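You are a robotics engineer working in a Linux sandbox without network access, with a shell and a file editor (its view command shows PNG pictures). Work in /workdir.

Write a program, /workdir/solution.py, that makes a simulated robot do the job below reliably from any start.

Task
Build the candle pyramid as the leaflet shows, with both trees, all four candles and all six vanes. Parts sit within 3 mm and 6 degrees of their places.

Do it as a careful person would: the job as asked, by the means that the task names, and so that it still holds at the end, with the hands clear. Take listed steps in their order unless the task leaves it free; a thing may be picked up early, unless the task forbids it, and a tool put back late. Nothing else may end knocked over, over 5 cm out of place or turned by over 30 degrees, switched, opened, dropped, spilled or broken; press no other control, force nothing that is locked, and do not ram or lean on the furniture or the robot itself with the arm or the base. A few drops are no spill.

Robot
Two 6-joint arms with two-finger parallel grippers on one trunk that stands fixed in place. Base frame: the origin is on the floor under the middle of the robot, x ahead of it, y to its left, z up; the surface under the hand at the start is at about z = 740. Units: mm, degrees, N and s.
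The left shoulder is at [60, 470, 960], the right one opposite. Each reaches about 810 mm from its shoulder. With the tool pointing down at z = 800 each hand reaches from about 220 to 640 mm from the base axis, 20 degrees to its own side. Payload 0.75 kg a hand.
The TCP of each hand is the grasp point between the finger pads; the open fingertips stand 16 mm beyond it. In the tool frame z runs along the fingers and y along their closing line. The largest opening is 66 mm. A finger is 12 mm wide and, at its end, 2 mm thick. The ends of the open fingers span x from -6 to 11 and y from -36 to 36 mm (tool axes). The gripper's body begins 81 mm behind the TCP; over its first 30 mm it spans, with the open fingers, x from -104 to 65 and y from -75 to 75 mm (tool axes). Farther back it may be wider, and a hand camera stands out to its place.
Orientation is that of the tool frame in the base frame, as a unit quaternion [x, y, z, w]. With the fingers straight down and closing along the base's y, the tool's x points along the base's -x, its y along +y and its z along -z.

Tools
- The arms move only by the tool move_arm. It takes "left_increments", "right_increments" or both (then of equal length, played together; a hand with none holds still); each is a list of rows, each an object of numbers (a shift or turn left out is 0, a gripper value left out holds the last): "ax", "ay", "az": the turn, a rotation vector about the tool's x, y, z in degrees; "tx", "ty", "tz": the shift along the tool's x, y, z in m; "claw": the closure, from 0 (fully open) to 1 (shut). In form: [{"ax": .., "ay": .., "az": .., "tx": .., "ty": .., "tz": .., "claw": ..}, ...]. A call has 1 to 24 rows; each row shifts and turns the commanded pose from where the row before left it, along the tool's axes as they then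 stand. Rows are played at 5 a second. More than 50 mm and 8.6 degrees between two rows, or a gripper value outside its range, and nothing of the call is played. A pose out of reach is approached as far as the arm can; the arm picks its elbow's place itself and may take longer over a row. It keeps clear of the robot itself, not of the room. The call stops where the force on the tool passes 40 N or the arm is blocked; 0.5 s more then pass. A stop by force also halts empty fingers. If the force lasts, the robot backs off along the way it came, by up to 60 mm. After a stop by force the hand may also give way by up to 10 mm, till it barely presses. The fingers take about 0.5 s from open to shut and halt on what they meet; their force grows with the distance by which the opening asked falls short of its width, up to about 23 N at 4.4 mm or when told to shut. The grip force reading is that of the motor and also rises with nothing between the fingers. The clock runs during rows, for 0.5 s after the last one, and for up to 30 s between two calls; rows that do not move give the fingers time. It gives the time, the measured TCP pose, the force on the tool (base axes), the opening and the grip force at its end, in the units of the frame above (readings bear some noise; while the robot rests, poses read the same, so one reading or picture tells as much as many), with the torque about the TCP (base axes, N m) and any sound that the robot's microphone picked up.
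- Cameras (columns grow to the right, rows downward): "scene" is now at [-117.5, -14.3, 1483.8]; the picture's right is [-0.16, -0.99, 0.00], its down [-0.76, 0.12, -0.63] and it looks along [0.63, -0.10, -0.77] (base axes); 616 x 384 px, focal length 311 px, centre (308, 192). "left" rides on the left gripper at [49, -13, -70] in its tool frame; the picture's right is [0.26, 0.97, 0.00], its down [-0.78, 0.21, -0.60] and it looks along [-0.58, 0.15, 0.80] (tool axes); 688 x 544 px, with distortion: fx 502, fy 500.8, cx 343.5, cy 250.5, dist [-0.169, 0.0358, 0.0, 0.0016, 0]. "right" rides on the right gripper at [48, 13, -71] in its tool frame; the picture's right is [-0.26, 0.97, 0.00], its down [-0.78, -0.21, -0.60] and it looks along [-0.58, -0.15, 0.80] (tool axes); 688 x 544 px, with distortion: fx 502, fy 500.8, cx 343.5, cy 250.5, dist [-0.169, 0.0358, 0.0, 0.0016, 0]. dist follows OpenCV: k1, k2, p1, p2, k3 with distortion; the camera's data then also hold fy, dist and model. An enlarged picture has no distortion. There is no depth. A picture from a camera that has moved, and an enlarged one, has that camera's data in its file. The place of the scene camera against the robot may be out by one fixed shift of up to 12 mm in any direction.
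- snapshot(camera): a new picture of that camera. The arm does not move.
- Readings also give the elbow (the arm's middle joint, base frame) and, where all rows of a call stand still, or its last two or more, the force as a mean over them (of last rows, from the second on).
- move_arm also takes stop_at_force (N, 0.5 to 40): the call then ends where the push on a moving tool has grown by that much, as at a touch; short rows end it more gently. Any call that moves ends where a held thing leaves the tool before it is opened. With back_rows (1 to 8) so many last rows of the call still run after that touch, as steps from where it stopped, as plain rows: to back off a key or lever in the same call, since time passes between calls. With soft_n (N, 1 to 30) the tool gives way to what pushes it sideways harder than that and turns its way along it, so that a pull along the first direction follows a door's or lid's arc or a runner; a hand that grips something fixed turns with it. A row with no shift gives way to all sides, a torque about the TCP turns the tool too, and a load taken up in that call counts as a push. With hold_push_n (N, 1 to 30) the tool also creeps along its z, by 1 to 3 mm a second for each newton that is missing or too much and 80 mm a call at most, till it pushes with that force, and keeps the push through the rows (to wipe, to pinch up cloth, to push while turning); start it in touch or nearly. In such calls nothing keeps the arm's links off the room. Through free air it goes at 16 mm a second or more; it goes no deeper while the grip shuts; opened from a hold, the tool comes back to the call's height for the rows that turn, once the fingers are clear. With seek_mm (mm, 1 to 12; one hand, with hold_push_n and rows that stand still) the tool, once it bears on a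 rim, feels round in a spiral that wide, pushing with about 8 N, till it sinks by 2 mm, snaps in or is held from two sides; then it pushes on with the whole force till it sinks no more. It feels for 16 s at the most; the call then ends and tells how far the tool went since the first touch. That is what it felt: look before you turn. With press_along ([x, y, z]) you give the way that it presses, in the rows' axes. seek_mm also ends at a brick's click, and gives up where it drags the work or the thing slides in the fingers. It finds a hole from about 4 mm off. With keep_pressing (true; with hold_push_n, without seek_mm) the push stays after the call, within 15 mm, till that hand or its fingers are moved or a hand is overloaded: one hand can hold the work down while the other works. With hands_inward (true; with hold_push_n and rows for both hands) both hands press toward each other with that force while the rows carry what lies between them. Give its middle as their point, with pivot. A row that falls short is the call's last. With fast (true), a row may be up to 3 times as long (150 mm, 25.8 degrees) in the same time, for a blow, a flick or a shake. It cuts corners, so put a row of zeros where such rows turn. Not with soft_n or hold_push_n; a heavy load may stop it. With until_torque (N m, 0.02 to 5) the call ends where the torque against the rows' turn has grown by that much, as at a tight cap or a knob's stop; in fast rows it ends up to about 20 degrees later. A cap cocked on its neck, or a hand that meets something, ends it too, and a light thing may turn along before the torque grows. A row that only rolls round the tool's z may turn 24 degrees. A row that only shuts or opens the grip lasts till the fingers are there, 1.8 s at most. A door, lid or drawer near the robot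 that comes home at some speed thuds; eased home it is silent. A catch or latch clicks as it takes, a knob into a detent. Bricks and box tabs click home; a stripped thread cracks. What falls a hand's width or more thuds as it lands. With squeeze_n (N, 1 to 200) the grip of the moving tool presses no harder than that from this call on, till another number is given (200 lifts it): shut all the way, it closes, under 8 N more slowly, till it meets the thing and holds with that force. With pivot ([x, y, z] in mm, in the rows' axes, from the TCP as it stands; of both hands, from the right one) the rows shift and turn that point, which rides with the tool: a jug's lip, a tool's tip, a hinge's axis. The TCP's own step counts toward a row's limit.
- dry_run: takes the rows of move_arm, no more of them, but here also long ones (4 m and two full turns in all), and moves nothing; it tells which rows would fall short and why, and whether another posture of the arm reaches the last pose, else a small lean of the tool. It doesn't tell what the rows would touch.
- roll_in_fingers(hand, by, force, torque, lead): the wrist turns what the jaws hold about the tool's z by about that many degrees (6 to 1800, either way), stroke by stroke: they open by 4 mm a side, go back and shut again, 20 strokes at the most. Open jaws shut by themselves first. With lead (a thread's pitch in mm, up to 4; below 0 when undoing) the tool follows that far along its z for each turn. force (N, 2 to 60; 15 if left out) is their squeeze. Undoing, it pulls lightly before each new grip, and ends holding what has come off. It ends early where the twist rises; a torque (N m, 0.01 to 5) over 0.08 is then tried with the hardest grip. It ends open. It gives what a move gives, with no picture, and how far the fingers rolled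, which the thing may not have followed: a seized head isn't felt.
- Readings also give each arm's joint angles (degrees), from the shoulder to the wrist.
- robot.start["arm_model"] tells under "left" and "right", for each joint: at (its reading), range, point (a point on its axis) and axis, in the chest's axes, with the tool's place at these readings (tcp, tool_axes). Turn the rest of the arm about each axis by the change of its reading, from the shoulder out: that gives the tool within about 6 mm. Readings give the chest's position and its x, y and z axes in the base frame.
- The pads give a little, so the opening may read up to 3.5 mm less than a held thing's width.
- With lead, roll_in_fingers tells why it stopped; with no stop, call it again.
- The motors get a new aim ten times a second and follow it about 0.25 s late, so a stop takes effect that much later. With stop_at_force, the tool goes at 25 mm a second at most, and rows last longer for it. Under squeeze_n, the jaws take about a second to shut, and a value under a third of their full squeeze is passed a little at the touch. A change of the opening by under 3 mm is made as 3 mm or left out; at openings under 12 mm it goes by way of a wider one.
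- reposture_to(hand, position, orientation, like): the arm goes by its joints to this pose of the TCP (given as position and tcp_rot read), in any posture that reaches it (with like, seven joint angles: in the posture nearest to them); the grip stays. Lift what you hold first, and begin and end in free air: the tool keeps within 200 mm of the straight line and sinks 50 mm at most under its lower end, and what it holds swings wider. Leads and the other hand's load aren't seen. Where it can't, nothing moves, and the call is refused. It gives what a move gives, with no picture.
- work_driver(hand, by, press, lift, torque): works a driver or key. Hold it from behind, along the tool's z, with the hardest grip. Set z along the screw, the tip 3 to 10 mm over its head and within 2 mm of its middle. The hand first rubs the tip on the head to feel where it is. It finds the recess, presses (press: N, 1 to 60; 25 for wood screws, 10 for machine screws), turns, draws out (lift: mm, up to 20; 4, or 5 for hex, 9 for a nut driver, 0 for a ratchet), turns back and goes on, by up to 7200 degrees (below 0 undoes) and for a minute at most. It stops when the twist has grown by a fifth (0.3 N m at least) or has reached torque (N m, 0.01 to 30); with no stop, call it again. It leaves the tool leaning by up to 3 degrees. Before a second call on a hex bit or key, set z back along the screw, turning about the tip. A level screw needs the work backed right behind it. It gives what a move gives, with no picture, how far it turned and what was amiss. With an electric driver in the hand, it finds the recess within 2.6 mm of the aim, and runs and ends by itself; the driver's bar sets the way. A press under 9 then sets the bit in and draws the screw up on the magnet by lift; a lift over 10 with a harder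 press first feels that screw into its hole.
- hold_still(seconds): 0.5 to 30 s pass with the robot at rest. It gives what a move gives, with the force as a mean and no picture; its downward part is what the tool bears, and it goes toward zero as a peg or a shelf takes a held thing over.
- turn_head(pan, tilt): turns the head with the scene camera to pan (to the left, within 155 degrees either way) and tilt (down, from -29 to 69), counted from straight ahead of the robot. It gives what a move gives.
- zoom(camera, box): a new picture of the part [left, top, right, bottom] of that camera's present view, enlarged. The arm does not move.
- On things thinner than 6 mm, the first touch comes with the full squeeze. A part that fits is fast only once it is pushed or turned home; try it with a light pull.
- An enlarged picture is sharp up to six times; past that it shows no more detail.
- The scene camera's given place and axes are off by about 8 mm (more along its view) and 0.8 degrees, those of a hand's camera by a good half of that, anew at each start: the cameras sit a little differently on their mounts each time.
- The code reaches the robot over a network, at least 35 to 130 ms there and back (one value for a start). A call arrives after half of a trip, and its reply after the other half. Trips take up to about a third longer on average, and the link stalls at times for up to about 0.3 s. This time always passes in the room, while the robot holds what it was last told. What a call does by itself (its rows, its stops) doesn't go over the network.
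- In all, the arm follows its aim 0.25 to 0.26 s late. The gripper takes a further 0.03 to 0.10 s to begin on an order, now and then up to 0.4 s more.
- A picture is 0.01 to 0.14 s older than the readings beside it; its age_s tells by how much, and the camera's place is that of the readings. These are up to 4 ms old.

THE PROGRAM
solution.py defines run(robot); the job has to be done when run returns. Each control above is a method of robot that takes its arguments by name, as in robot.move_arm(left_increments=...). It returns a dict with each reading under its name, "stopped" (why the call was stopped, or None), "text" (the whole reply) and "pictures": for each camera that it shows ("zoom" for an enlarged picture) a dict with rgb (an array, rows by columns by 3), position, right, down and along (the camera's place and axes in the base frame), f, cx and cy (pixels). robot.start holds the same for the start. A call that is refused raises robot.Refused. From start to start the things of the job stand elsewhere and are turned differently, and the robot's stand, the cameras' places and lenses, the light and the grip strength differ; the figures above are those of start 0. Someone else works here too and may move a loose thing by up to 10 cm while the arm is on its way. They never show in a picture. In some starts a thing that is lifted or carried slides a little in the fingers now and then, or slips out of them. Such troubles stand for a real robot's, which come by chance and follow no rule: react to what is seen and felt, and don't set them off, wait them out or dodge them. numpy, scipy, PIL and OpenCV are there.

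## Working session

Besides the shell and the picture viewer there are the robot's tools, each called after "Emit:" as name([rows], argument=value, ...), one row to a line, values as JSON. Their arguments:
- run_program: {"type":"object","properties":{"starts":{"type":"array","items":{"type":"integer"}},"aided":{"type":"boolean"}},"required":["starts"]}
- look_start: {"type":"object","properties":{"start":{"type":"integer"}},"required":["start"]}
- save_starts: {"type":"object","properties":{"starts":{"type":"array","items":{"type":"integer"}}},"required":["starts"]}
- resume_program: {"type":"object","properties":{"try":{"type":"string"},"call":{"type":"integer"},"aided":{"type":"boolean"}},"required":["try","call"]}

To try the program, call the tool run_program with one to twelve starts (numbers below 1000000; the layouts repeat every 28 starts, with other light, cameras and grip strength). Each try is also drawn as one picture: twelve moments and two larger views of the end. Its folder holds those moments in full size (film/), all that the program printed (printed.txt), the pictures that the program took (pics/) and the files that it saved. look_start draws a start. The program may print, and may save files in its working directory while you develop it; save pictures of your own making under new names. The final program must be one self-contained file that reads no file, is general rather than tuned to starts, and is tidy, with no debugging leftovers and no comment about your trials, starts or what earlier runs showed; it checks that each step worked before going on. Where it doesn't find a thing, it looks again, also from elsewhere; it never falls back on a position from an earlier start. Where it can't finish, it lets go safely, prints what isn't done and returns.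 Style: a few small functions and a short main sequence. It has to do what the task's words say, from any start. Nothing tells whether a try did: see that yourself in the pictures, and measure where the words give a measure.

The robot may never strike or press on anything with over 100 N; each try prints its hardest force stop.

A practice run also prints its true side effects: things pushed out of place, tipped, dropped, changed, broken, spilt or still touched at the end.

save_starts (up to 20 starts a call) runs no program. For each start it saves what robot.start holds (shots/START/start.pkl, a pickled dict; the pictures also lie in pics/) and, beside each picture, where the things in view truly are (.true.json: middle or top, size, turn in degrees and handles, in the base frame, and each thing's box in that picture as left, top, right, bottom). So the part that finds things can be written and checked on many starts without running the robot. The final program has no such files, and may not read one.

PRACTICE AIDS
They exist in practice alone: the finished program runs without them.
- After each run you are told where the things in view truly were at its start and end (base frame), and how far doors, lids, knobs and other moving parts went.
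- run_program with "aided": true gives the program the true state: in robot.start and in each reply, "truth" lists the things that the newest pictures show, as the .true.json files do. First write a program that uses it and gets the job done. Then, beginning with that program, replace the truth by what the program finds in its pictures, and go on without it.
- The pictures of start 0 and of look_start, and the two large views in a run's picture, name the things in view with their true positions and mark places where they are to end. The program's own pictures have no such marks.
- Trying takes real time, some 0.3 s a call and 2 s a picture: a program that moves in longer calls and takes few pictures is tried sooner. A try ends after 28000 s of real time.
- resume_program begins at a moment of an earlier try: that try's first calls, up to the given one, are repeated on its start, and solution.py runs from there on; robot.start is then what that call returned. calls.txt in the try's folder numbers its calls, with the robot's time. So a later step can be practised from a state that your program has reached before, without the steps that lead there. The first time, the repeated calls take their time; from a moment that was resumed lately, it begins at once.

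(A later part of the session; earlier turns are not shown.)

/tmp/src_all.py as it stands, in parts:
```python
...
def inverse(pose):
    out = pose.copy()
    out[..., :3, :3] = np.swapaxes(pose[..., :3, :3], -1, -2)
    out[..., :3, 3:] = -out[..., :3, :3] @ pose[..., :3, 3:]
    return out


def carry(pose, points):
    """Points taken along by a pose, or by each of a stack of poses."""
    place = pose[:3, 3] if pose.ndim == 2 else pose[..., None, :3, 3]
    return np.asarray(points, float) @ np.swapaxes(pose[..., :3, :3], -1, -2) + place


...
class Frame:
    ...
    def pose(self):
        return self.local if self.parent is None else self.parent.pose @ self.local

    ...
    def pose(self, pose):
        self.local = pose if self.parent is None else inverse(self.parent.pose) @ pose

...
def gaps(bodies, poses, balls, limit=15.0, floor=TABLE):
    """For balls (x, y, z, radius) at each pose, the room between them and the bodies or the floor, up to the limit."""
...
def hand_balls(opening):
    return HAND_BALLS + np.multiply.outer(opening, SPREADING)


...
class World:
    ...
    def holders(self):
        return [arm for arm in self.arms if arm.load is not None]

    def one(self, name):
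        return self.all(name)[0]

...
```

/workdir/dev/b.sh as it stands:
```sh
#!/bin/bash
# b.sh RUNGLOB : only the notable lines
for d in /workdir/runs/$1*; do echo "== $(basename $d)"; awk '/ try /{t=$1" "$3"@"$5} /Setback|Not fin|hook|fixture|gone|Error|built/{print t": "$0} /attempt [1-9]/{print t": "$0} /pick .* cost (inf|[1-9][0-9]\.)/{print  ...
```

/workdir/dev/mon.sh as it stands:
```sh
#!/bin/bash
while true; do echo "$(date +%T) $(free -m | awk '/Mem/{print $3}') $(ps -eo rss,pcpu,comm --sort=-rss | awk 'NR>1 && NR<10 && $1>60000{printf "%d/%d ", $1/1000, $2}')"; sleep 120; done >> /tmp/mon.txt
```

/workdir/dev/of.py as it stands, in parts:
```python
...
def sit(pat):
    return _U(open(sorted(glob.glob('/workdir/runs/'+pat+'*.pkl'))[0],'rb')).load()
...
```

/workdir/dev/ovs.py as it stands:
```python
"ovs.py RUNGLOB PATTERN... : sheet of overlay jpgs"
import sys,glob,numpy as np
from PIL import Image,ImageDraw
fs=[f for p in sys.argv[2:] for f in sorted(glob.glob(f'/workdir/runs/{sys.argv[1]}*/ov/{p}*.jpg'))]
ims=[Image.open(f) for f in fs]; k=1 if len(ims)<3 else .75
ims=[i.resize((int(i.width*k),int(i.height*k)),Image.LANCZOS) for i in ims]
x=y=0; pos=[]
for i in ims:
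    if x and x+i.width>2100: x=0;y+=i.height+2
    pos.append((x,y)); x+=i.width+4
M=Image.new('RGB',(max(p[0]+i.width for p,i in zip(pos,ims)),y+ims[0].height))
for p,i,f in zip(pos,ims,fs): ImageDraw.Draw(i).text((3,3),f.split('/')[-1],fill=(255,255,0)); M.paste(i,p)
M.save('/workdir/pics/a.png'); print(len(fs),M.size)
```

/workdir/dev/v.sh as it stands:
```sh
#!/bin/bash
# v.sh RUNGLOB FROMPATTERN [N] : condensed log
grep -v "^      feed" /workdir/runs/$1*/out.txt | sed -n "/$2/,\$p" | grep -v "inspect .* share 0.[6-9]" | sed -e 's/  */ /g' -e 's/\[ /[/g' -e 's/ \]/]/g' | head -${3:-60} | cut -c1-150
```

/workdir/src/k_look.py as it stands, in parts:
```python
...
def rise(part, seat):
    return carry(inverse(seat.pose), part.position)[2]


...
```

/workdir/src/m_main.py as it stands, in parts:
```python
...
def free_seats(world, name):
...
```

```bash
cd /workdir; dev/b.sh 034 30; awk 'NR%4==1' /tmp/mon.txt; grep -h "press\|surprise" runs/034*/out.txt | cut -c1-80 | sort | uniq -c | sort -k4 -n | tail -22
```

```text
== 034_start94
turntable 1@85: pick turntable cost 11.9 right at [0. 0. 37.] lean 60 width 22.0 open 38 skew 0
vane 1@723: attempt 1 short 3.3
vane 1@723: attempt 2 short 3.7
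vane 1@1119: The pyramid is built.
== 034_start95
vane 1@1087: in hand share 0.59 moved [0.4 -0. 0.3 -0. 0.8 0. ] opening 1.8
vane 1@1087: The pyramid is built.
== 034_start96
vane 1@835: attempt 1 short 3.2
vane 1@835: attempt 2 short 3.9
vane 1@835: after release share 0.10 off seat [-1.5 0.4 3. -3.6 -0.1 1.1]
vane 1@835: Setback: the vane does not seem to sit in its place
vane 2@951: gone vane -656 0.03 at [524. 9. 917.]
vane 2@951: standoff share 0.47 moved [-0.4 0.5 1. -0.2 0.7 -0.4]
vane 2@951: attempt 1 short 31.9
vane 2@951: Setback: the left arm cannot reach there
vane 3@1027: Setback: the left arm did not get where it was sent
vane 1@1202: pick vane cost 15.0 left at [14. -16. 7.] lean 31 width 13.2 open 29 skew 0
vane 1@1202: attempt 1 short 2.2
vane 1@1202: Setback: the pyramid is not where it was
vane 2@1285: fixture base [255, 769, 773, 766] moved [0.5 2.3 0.3 -0. -0. 0. ]
vane 2@1285: Setback: the fingers did not close on the vane as expected
vane 3@1321: in hand share 0.46 moved [-0.2 0.5 0.5 -0.4 3.1 -0.3] opening 1.8
vane 3@1321: Setback: the fingers did not close on the vane as expected
vane 4@1362: Setback: the pyramid is not where it was
vane 5@1431: Setback: the pyramid is not where it was
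vane 6@1456: Setback: the pyramid is not where it was
vane 7@1518: Setback: the pyramid is not where it was
vane 8@1584: if len(s.log)>2000 or len(s.log)%20==0 and open('out.txt').read().count('Setback')>9: raise KeyError('dev stop')
vane 8@1584: KeyError: 'dev stop'
== 034_start97
vane 1@756: attempt 1 short 3.4
vane 1@756: attempt 2 short 3.5
vane 1@1004: in hand share 0.58 moved [0.2 -0.3 0.6 -0.9 -2.3 -0.7] opening 11.0
vane 1@1004: in hand share 0.46 moved [-0.7 0.5 0. 0.9 2.6 -0.6] opening 11.0
vane 1@1069: The pyramid is built.
== 034_start98
vane 1@957: pick vane cost 15.0 left at [22. -14. 7.] lean 27 width 13.2 open 29 skew 0
vane 1@957: after release share 0.69 off seat [-1.7 0.6 1. 7.7 1.9 1. ]
vane 1@957: inspect vane share 0.57 hits 168 off [-1.1 0.5 0.9 5.2 -0.3 1.3]
vane 1@957: The pyramid is built.
== 034_start99
candle 1@341: in hand share 0.53 moved [-0.2 -0.1 1.2 0.6 0.7 -0.2] opening 12.6
candle 1@423: in hand share 0.56 moved [-0.4 -0.1 0.6 0.2 -0.1 0.2] opening 12.5
hub 1@688: in hand share 0.49 moved [-0.1 -0. 0. -2.4 1.5 -0. ] opening 14.7
vane 1@743: in hand share 0.55 moved [-6.8 -0.3 3.8 0. 30.2 1.1] opening 12.6
vane 1@743: Setback: the pyramid is not where it was
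vane 2@789: fixture tray [0, 0, 0, 0] moved [0. 0. 0. 0. 0. 0.]
vane 2@789: gone vane -4349 0.00 at [381. 391. 759.]
vane 2@789: gone vane -2995 0.01 at [304. 312. 753.]
vane 2@789: gone vane -2481 0.00 at [592. 497. 748.]
vane 1@831: standoff share 0.00 moved [-0. 0. -0. 0.1 -0. -0. ]
vane 1@831: Setback: the vane is no longer where it was
vane 2@857: fixture tray [0, 0, 0, 0] moved [0. 0. 0. 0. 0. 0.]
vane 2@857: gone vane -2754 0.01 at [469. 576. 752.]
vane 2@857: gone vane -356 0.12 at [293. 559. 750.]
vane 2@857: in hand share 0.57 moved [0.6 -0.1 -1.4 0.1 -0.8 0.5] opening 10.9
vane 1@1009: attempt 1 short 2.1
vane 1@1118: fixture tray [0, 0, 0, 0] moved [0. 0. 0. 0. 0. 0.]
vane 1@1118: Setback: no vane is in sight
vane 2@1233: fixture tray [0, 0, 0, 0] moved [0. 0. 0. 0. 0. 0.]
vane 2@1233: fixture tray [0, 0, 0, 0] moved [0. 0. 0. 0. 0. 0.]
vane 2@1233: Setback: no vane is in sight
vane 3@1354: fixture tray [0, 0, 0, 0] moved [0. 0. 0. 0. 0. 0.]
vane 3@1354: fixture tray [0, 0, 0, 0] moved [0. 0. 0. 0. 0. 0.]
vane 3@1354: Setback: no vane is in sight
vane 4@1475: fixture tray [0, 0, 0, 0] moved [0. 0. 0. 0. 0. 0.]
vane 4@1475: fixture tray [0, 0, 0, 0] moved [0. 0. 0. 0. 0. 0.]
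vane 4@1475: standoff share 0.10 moved [-0.1 -0. -0. 0. -0.1 0.1]
vane 4@1475: Setback: the vane is no longer where it was
vane 5@1577: fixture tray [0, 0, 0, 0] moved [0. 0. 0. 0. 0. 0.]
vane 5@1577: standoff share 0.23 moved [0.1 -0.1 0.2 0.3 -0.1 -0.2]
      1    surprise 28.3 travel 98
      1    surprise 29.7 travel 76
      1    surprise 32.7 travel 83
      1    surprise 36.4 travel 75
      1    surprise 70.0 travel 100
      1    surprise 9.0 travel 68
      1    surprise 9.2 travel 73
      1    surprise 9.2 travel 80
      1    surprise 9.3 travel 88
      1    surprise 9.4 travel 49
      1    surprise 9.4 travel 74
      1    surprise 9.6 travel 3
      1    surprise 9.6 travel 47
      1    surprise 9.7 travel 210
      1    surprise 9.7 travel 216
      1    surprise 9.7 travel 266
      1    surprise 9.8 travel 83
      1   press left cost 0.0 lean 0 rise 4.6
      1   press left cost 0.2 lean 12 rise 2.8
      1   press left cost 0.2 lean 12 rise 3.5
      1   press right cost 0.2 lean 12 rise 3.7
      2   press left cost 0.2 lean 12 rise 3.8awk: fatal: cannot open file `/tmp/mon.txt' for reading: No such file or directory
```

```bash
cd /workdir && ls /tmp/mon.txt; pgrep -a mon.sh; sed -n '/vane try 1 call 835/,/vane try 2/p' runs/034_start96/out.txt | sed -e 's/  */ /g' -e 's/\[ /[/g' | cut -c1-140 | awk '!/feed/ || n++<30'; grep -c surprise runs/034*/out.txt
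```

```text
vane try 1 call 835 cpu 265
 pick vane cost 4.5 left at [16. -16. 7.] lean 16 width 13.2 open 29 skew 0
 standoff share 0.72 moved [-0.2 0.1 0.2 0. 0.9 -0.1]
 feed settle miss [-1.2 -0.7 -0.8 -0.2 -0. -0.2]
 feed aim 5.3 miss [-2.5 -1.2 -5.3 -0. 0.1 0.1] F [2.6 -0.4 3.8]
 feed aim 2.8 miss [-2.1 -0.3 -2.7 -0.1 0.1 0.1] F [2.9 -0.2 3.7]
 feed aim 0.3 miss [-0.7 0.4 -1.3 0.1 -0. 0.1] F [5. -0.4 0.4]
 feed aim -0.0 miss [0. -0. 0.7 0.1 0.1 0.1] F [6.7 -0.5 -1.3]
 grasp miss [0.4 -0.3 0.5 -0. 0. 0.1] opening 12.9 width 13.2
 in hand share 0.79 moved [0.9 -0.2 -0.2 0.7 0.1 -0.2] opening 12.9
 pass cost inf direct 5.0 []
 place cost 5.0 left open 30
 in hand share 0.82 moved [-0.3 0. -1.4 -1.6 0.7 0.1] opening 12.9
 aim all 0.89 share 0.87 carrier 0.89 in hand [-0.4 0.1 -1.4 -1.6 0.6 -0.2] seat [0.3 -0.1 -0. -0.1 -0.1 0.4] drift [-0. -0.1 -0.2 -0. -0. -
 feed settle miss [0.3 0.5 1.3 0.2 -0.2 0.3]
 feed settle miss [-0.3 0.6 0.9 0.3 -0.2 0.1]
 feed aim 19.1 miss [0.1 -0.8 -17.2 -0.1 -0.2 -0.1] F [-2.7 6.2 3.9]
 feed aim 16.6 miss [-0.2 0.4 -16.7 -0.1 -0. -0.1] F [-4.5 12.7 4.9]
 feed aim 14.1 miss [-0.2 0.1 -14.3 0.3 -0. -0.1] F [1.1 -1.8 2.8]
 feed aim 10.1 miss [-0.1 -0.3 -8.6 -0.1 -0.3 -0.1] F [0. 1.3 4.3]
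 feed aim 6.1 miss [-0.1 0.1 -7.3 0.4 -0.1 0. ] F [-0.7 0.5 4. ]
 feed aim 2.8 miss [0. 0.1 -4.8 0.1 -0.1 0.1] F [-6.4 13.2 5.3]
 feed aim 0.3 miss [0.2 0.6 -4.6 0.3 0.3 0.2] F [-3.7 9.1 4.9]
 feed aim -0.4 miss [0.1 0.7 -4.3 0.4 0.4 0.3] F [-4.9 9.4 6.5]
 feed aim -1.2 miss [1.2 0.7 -3.9 0.2 0.5 0.2] F [1.5 -4.9 4.3]
 feed aim -2.1 miss [0.9 1.5 -3.8 0.3 0.4 0.1] F [-6.9 14.2 6.4]
 feed aim -2.7 miss [1.5 0.2 -4.1 0.5 0.6 0.4] F [5.6 -16.4 -4.5]
 feed aim -2.4 miss [0.4 0.7 -3.9 0.3 0.5 0.3] F [-7.5 13.7 6.7]
 feed aim -2.6 miss [0.4 1.1 -3.8 0.2 0.6 0.4] F [-3.2 3.4 6.9]
 feed aim -2.7 miss [0.9 -0.5 -4. 0.5 0.7 0.4] F [6. -16.3 -5.1]
 feed aim -2.5 miss [0.1 0.9 -3.8 0.3 0.6 0.4] F [-6.6 13.3 6.7]
 attempt 0 short 3.8
 in hand share 0.89 moved [0.1 0.2 -0.1 0.1 0.1 0. ] opening 12.9
 aim all 0.87 share 0.91 carrier 0.74 in hand [-0. 0.1 -0.2 0.2 -0.1 -0.2] seat [-0.3 -1.3 -0.8 1.4 -0.2 -2.1] drift [0.1 -0.2 -0.7 -0. 0. -
 before release off seat [0.1 0.4 4. -2. -0.6 1.8] misfit 1.56
 feed settle miss [0.1 -1.2 0.3 0. 0.2 -0.2]
 feed settle miss [0.1 -0.1 -1.7 0.1 0.2 0.1]
 feed settle miss [0. -0.2 -1.7 0.3 0.2 0. ]
 feed settle miss [0.1 -0.2 -1.1 0.2 0.1 0. ]
 feed aim 5.2 miss [0.2 -0. -6.2 0.1 0.1 0. ] F [-5.7 12.9 4.5]
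 feed aim 2.7 miss [0. 0.3 -4.3 0.1 0.1 0. ] F [-6.8 12.9 5.7]
 feed aim 0.2 miss [0.1 0.9 -4.1 0.3 0.5 0.2] F [-1.4 1.6 5.6]
 feed aim -0.9 miss [0.2 0.5 -3.6 -0. 0.5 0.2] F [1.2 -2.6 6.2]
 attempt 1 short 3.2
 in hand share 0.93 moved [-0. -0.1 -0.2 0.3 -0. 0.1] opening 12.9
 aim all 0.85 share 0.92 carrier 0.80 in hand [0.3 0. -0.2 0.3 0.1 0.1] seat [0.3 -0.7 -0.5 1. -0.1 -1.5] drift [0.2 -0.1 -0.3 0. -0. -0. ]
 before release off seat [-0.4 0. 4.1 -1.1 -0.9 1. ] misfit 1.57
 attempt 2 short 3.9
 in hand share 0.90 moved [-0.1 0.1 0.1 0.1 0.1 0.1] opening 12.9
 aim all 0.82 share 0.88 carrier 0.81 in hand [-0.1 0.4 0.1 0. 0.1 0.1] seat [1. -1. -0.1 0.5 0.7 -1.2] drift [0.2 -0.1 -0.3 0. -0. -0. ]
 before release off seat [-0.3 -0.1 3.6 -0.6 -1.3 0.8] misfit 1.40
 after release share 0.94 off seat [0.6 -0.3 3.7 3.8 -0.5 0.7]
 press right cost 0.2 lean 12 rise 3.7
 spin hub share 0.55 by 3
 spin hub share 0.72 by -178
 after release share 0.10 off seat [-1.5 0.4 3. -3.6 -0.1 1.1]
Setback: the vane does not seem to sit in its place
vane try 2 call 951 cpu 303
runs/034_start94/out.txt:12
runs/034_start95/out.txt:8
runs/034_start96/out.txt:2
runs/034_start97/out.txt:14
runs/034_start98/out.txt:5
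runs/034_start99/out.txt:11ls: cannot access '/tmp/mon.txt': No such file or directory
```

```bash
cd /workdir && dev/v.sh 034_start94 "vane try 1 call 723" 36 | grep -v identify; dev/v.sh 034_start97 "vane try 1 call 756" 36 | grep -v identify
```

```text
vane try 1 call 723 cpu 212
 pick vane cost 3.9 left at [16. -16. 7.] lean 16 width 13.2 open 29 skew 0
 standoff share 0.88 moved [0. 0.1 -0. 0. 0. 0.]
 grasp miss [-0.5 0.7 -0.5 0.2 0.1 0.1] opening 13.0 width 13.2
 in hand share 0.97 moved [-0.2 0. 0.1 0.4 -0.6 0.5] opening 13.0
 pass cost inf direct 3.2 []
 place cost 3.2 left open 30
 in hand share 0.73 moved [-0.4 -0. -0.9 -1.1 -0. -0.6] opening 13.0
 aim all 0.88 share 0.88 carrier 0.79 in hand [0.3 -0. -0.7 -1.3 0.7 -0.3] seat [0.1 -0. 0.1 0.1 0.2 -1.3] drift [0.3 0. -0.4 0. -0. 0.]
 attempt 0 short 2.4
 in hand share 0.88 moved [0.3 -0. -0.2 0.2 0. 0.2] opening 12.8
 aim all 0.85 share 0.87 carrier 0.75 in hand [0.4 0. -0.2 0.1 0. 0.2] seat [0.1 0.2 -0.8 -0.6 -1.2 -1.6] drift [0.4 -0.1 -0.1 0. -0. 0.]
 before release off seat [-0.2 0.1 3.6 -0.4 0.7 1.6] misfit 1.38
 attempt 1 short 3.3
 in hand share 0.84 moved [0.6 -0.5 0. 0.1 -0.2 -0.1] opening 12.8
 aim all 0.85 share 0.88 carrier 0.77 in hand [0.2 -0.1 -0.3 0.2 0.1 0.2] seat [1.3 -0.7 0.1 0.3 -0.4 -1.9] drift [0.5 -0.2 -0.1 -0. -0. 0.]
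 before release off seat [-0.5 0.2 3.5 -1.7 0.1 2.] misfit 1.35
 attempt 2 short 3.7
 in hand share 0.87 moved [-0.4 0.8 0.3 0.2 0.3 0.2] opening 12.8
 aim all 0.78 share 0.84 carrier 0.72 in hand [0. 0.3 0.1 0.3 -0.1 -0.2] seat [2. -1.5 0.2 1.1 0.6 -2.9] drift [0.5 -0.4 -0.3 -0. -0. -0.]
 before release off seat [-0.7 0.2 3.1 -2.1 -0.6 2.9] misfit 1.24
 spin hub share 0.70 by -23
 after release share 0.93 off seat [-0.6 0.4 3.5 -3.6 -2.1 -1.]
 press left cost 0.2 lean 12 rise 3.5
 after release share 0.99 off seat [0.1 -0.3 0.1 -2.2 -1.1 -1.3]
STATE vane1 call 843
vane try 1 call 843 cpu 271
 pick vane cost 4.9 left at [22. -14. 7.] lean 16 width 13.2 open 29 skew 0
 standoff share 0.93 moved [-0.1 0.1 0.1 -0.2 0.1 -0.]
 grasp miss [0.4 -1.4 0.4 -0.1 -0.1 -0.2] opening 13.0 width 13.2
vane try 1 call 756 cpu 220
 pick vane cost 3.9 left at [16. -16. 7.] lean 16 width 13.2 open 29 skew 0
 standoff share 0.82 moved [-0. 0. -0. 0. 0. -0.]
 grasp miss [-0.6 1.1 0.1 0.5 0.1 0.1] opening 12.8 width 13.2
 in hand share 0.98 moved [-0.1 -0.3 0.3 0.4 0. 0.5] opening 12.8
 pass cost inf direct 3.7 []
 place cost 3.7 left open 30
 in hand share 0.86 moved [1.6 0.2 0.9 -0.6 -1.9 -0.1] opening 12.8
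 aim all 0.91 share 0.88 carrier 0.77 in hand [1.4 -0.1 1. -0.5 -1.9 -0.2] seat [-0.1 0.3 -0.3 0.3 -0.1 -0.9] drift [-0.1 0.1 -0.5 0. -0. -0.]
 attempt 0 short 2.4
 in hand share 0.87 moved [0.3 -0.2 -0.3 -0.4 -0.1 -0.1] opening 12.8
 aim all 0.89 share 0.83 carrier 0.75 in hand [0.9 -0.2 -0.3 -0.4 -0.1 -0.1] seat [0.1 0.2 -0.7 0. -0.7 -3.4] drift [-0.1 -0.4 0.2 0. 0. -0.]
 before release off seat [-0.8 0.1 3.9 -0.4 0.2 3.3] misfit 1.51
 attempt 1 short 3.4
 in hand share 0.85 moved [0.4 -0.2 -0.2 0.2 -0. 0.] opening 12.8
 aim all 0.86 share 0.86 carrier 0.77 in hand [0.2 0. -0.2 0.1 0.1 0.1] seat [0.5 -0.5 0. -0.4 -1. -3.5] drift [0. -0.4 0.2 0. 0. -0.]
 before release off seat [-1.1 0.2 3.4 -0.5 0.3 3.6] misfit 1.36
 attempt 2 short 3.5
 in hand share 0.88 moved [-0.5 0.3 0.2 -0.1 0.3 0.2] opening 12.8
 aim all 0.83 share 0.83 carrier 0.79 in hand [-0.5 0.1 0.5 0.1 0.1 0.1] seat [1.3 -0. 0. 0.2 -0.1 -3.3] drift [-0.2 -0.2 0.2 0. -0. -0.]
 before release off seat [-1.1 0.2 3.4 -1.3 -0.2 3.4] misfit 1.39
 spin hub share 0.72 by -11
 after release share 0.97 off seat [-1. -0.3 2.7 -1.2 -3.3 2.9]
 press left cost 0.2 lean 12 rise 2.8
 after release share 0.99 off seat [0. -0.1 -0. -1.5 -1.9 0.1]
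STATE vane1 call 875
vane try 1 call 875 cpu 282
 pick vane cost 0.8 left at [22. 0. 18.] lean 13 width 11.8 open 28 skew 0
 standoff share 1.00 moved [0.1 0.1 -0. -0.1 -0.1 -0.1]
 grasp miss [-0.1 -0.3 -0.3 0.1 0.1 -0.1] opening 10.8 width 11.8
```

```bash
cd /workdir/dev && ls ../runs/034_start96/ov/*.jpg | awk -F/ '{print $5}' | awk -F_ '$1>835 && $1<1030' | tr '\n' ' '; cat > t4.py <<'EOF'
from of import *
for pat in sys.argv[1:]:
    w,pics,part=sit(pat)
    arm=w.holders()[0]; hub=w.one('hub')
    seat=min(free_seats(w,'vane'),key=lambda s:np.linalg.norm(s.position-part.position))
    goal=seat.pose@inverse(part.local); B=hand_balls(arm.opening)
    g=np.array([gaps([hub],goal[None],b[None],15)[0] for b in B]); k=np.argsort(g)[:3]
    print(pat,'rise',round(rise(part,seat),1),'room',g[k],'\n',np.c_[B[k],carry(inverse(part.local),B[k,:3])])
    print(inverse(part.local))
EOF
python t4.py 034_start96/ov/087*aim 034_start94/ov/07[67]*aim
```

```text
0839_standoff_vane.jpg 0850_grip_vane.jpg 0857_aim_vane.jpg 0857_grip_vane.jpg 0877_aim_vane.jpg 0877_grip_vane.jpg 0902_aim_vane.jpg 0902_grip_vane.jpg 0926_aim_vane.jpg 0926_grip_vane.jpg 0932_seated_vane.jpg 0946_press.jpg 0951_seated_vane.jpg 0962_stock.jpg 0966_locate_vane.jpg 0970_standoff_vane.jpg 0980_grip_vane.jpg 0987_aim_vane.jpg 0987_grip_vane.jpg 1003_aim_vane.jpg 1003_grip_vane.jpg 1007_aim_vane.jpg 1007_grip_vane.jpg 1023_aim_vane.jpg 1023_grip_vane.jpg 1027_aim_vane.jpg 1027_grip_vane.jpg 034_start96/ov/087*aim rise 4.0 room [0.33 0.44 0.51] 
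 [[ 0.32  9.4   8.5   2.42 12.66 -4.94 -2.8 ]
 [-0.41 10.23  5.5   3.03 12.76 -8.02 -3.66]
 [ 1.04  8.56 11.5   1.81 12.56 -1.87 -1.94]]
[[  0.96  -0.01  -0.27  14.76]
 [  0.27   0.01   0.96 -13.3 ]
 [ -0.01  -1.     0.01   6.5 ]
 [  0.     0.     0.     1.  ]]
034_start94/ov/07[67]*aim rise 39.3 room [0.75 0.76 1.03] 
 [[ 1.04  8.61 11.5   1.81 12.6  -4.04 -1.8 ]
 [ 0.32  9.45  8.5   2.42 12.68 -7.11 -2.69]
 [ 1.76  7.78 14.5   1.2  12.51 -0.97 -0.91]]
[[  0.97  -0.    -0.26  14.6 ]
 [  0.26   0.02   0.97 -15.56]
 [  0.    -1.     0.02   6.61]
 [  0.     0.     0.     1.  ]]
```

```bash
cd /workdir/dev && python ovs.py 034_start96 0877_aim 0932 0946 0951
```

```text
4 (2044, 1084)
```

View /workdir/pics/a.png

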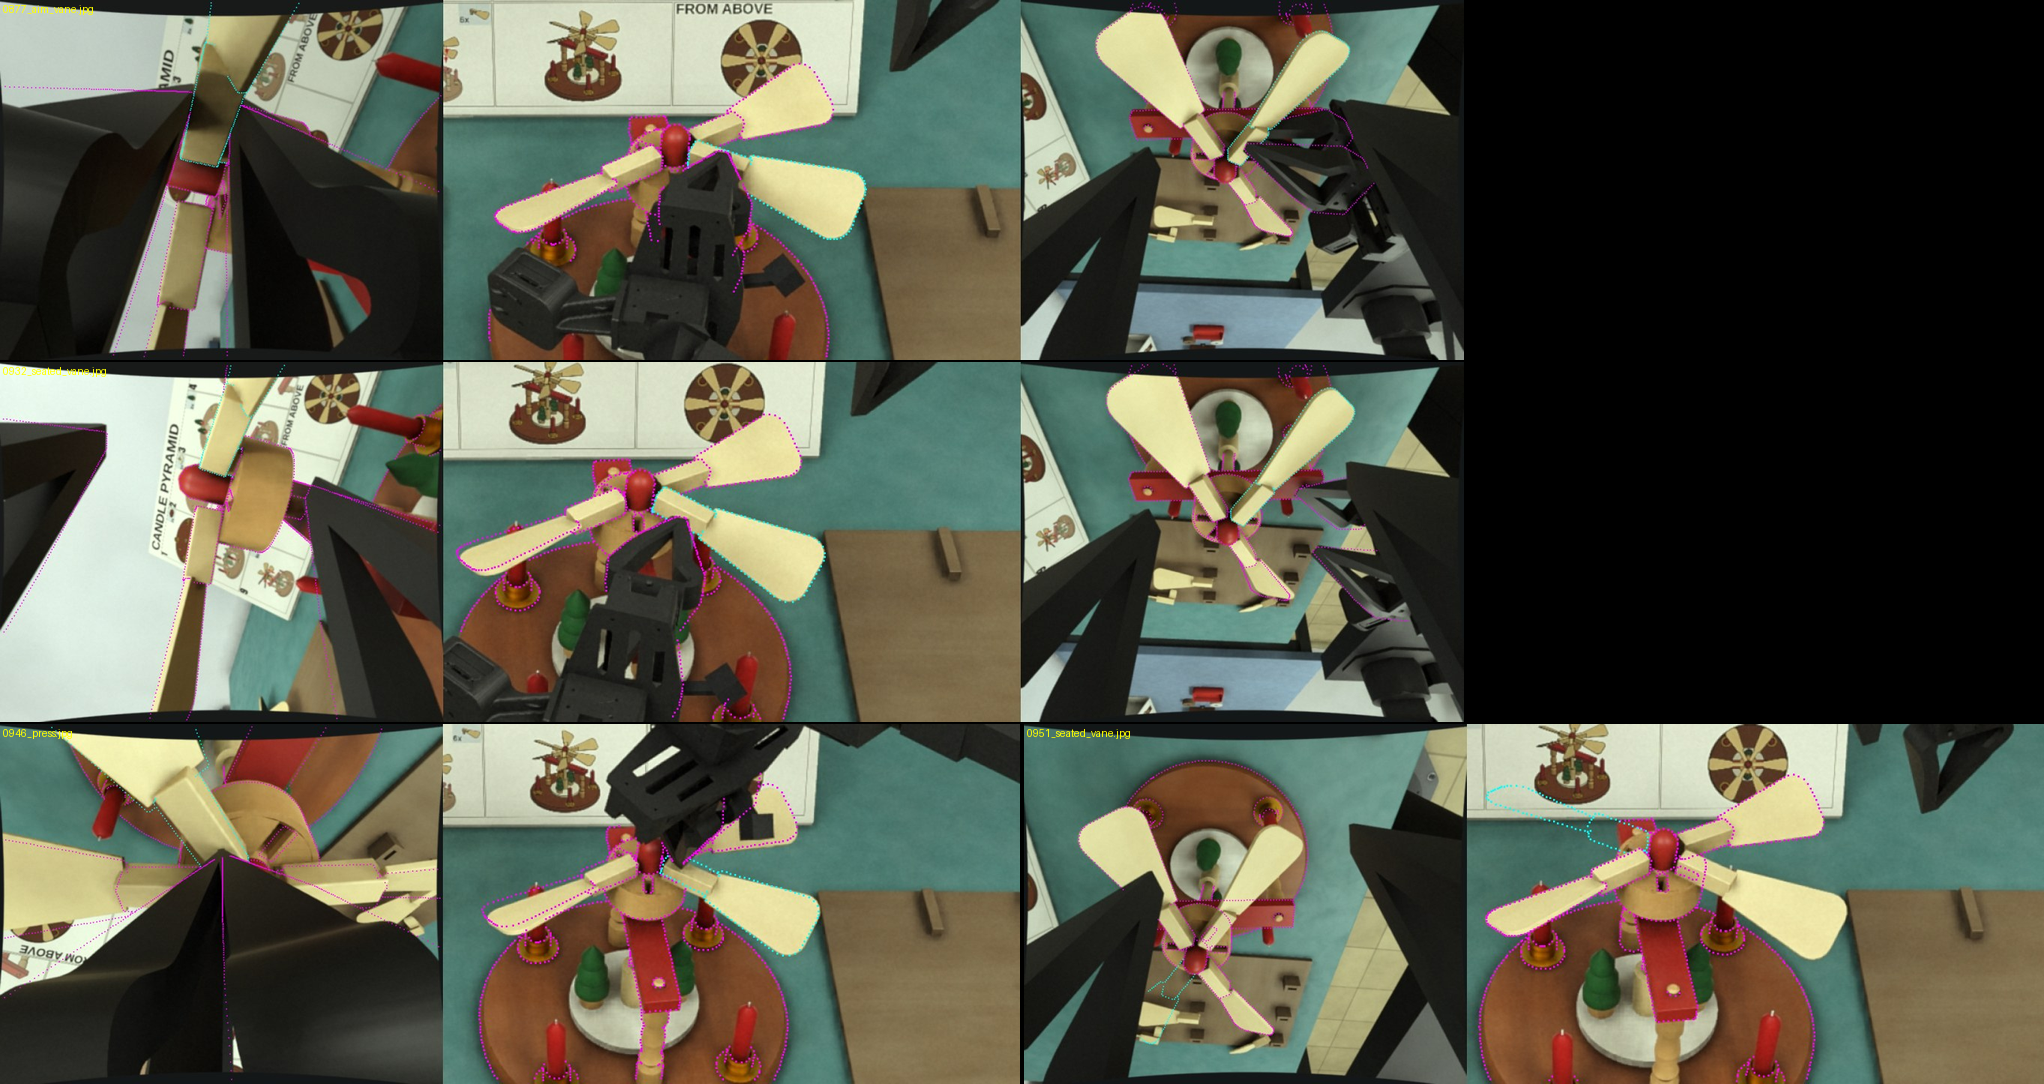

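```bash
cd /workdir/dev && ./v.sh 034_start99 "vane try 1 call 743" 32 | grep -v "identify"; ls ../runs/034_start99/ov/*.jpg | awk -F/ '{print $5}' | awk -F_ '$1>743 && $1<870' | tr '\n' ' '; python ovs.py 034_start99 07[5-9]*grip 080*stock
```

```text
vane try 1 call 743 cpu 223
 pick vane cost 0.4 left at [22. 0. 16.] lean 13 width 11.8 open 28 skew 0
 standoff share 1.00 moved [0.1 0.1 0. -0. 0. -0.1]
 grasp miss [-0.7 0.4 0.3 -0.1 0.2 0.1] opening 10.9 width 11.8
 in hand share 0.73 moved [-0.8 0.2 -0.1 1.5 -0.9 -0.] opening 11.0
 place cost 0.2 left open 28
 in hand share 0.55 moved [-6.8 -0.3 3.8 0. 30.2 1.1] opening 12.6
 spin hub share 0.02 by -2
 spin hub share 0.02 by -2
Setback: the pyramid is not where it was
vane try 2 call 789 cpu 263
 in hand share 0.63 moved [11. -0.7 9.7 0.3 -66.9 -1.8] opening 11.7
 fixture tray [0, 0, 0, 0] moved [0. 0. 0. 0. 0. 0.]
 stock vane area -4349 share 0.00 at [381. 391. 759.]
 gone vane -4349 0.00 at [381. 391. 759.]
 stock vane area -2995 share 0.01 at [304. 312. 753.]
 gone vane -2995 0.01 at [304. 312. 753.]
 stock vane area -2481 share 0.00 at [592. 497. 748.]
 gone vane -2481 0.00 at [592. 497. 748.]
 found vane area 3353 at [479. 392. 762.] tilt 133
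 found vane area 1728 at [621. 497. 755.] tilt 154
 found vane area 1388 at [321. 337. 764.] tilt 80
 place cost 0.6 left open 29
 in hand share 0.74 moved [-4. 1.5 0.3 0.2 2.3 -0.6] opening 10.9
 aim all 0.82 share 0.86 carrier 0.74 in hand [-4.6 1. -0.5 0.3 2.2 -0.5] seat [-0.8 2.2 -0.5 0.8 0.1 6.5] drift [-0.5 -0.1 -0.6 0. -0. -0.]
 attempt 0 short -1.3
0747_locate_vane.jpg 0751_locate_vane.jpg 0755_locate_vane.jpg 0759_locate_vane.jpg 0763_locate_vane.jpg 0767_locate_vane.jpg 0770_standoff_vane.jpg 0782_grip_vane.jpg 0789_grip_vane.jpg 0795_grip_vane.jpg 0804_stock.jpg 0811_aim_vane.jpg 0811_grip_vane.jpg 0825_aim_vane.jpg 0825_grip_vane.jpg 0831_seated_vane.jpg 0836_locate_vane.jpg 0840_locate_vane.jpg 0843_locate_vane.jpg 0847_locate_vane.jpg 0851_locate_vane.jpg 0854_locate_vane.jpg 0857_standoff_vane.jpg 0868_stock.jpg 4 (1464, 1446)
```

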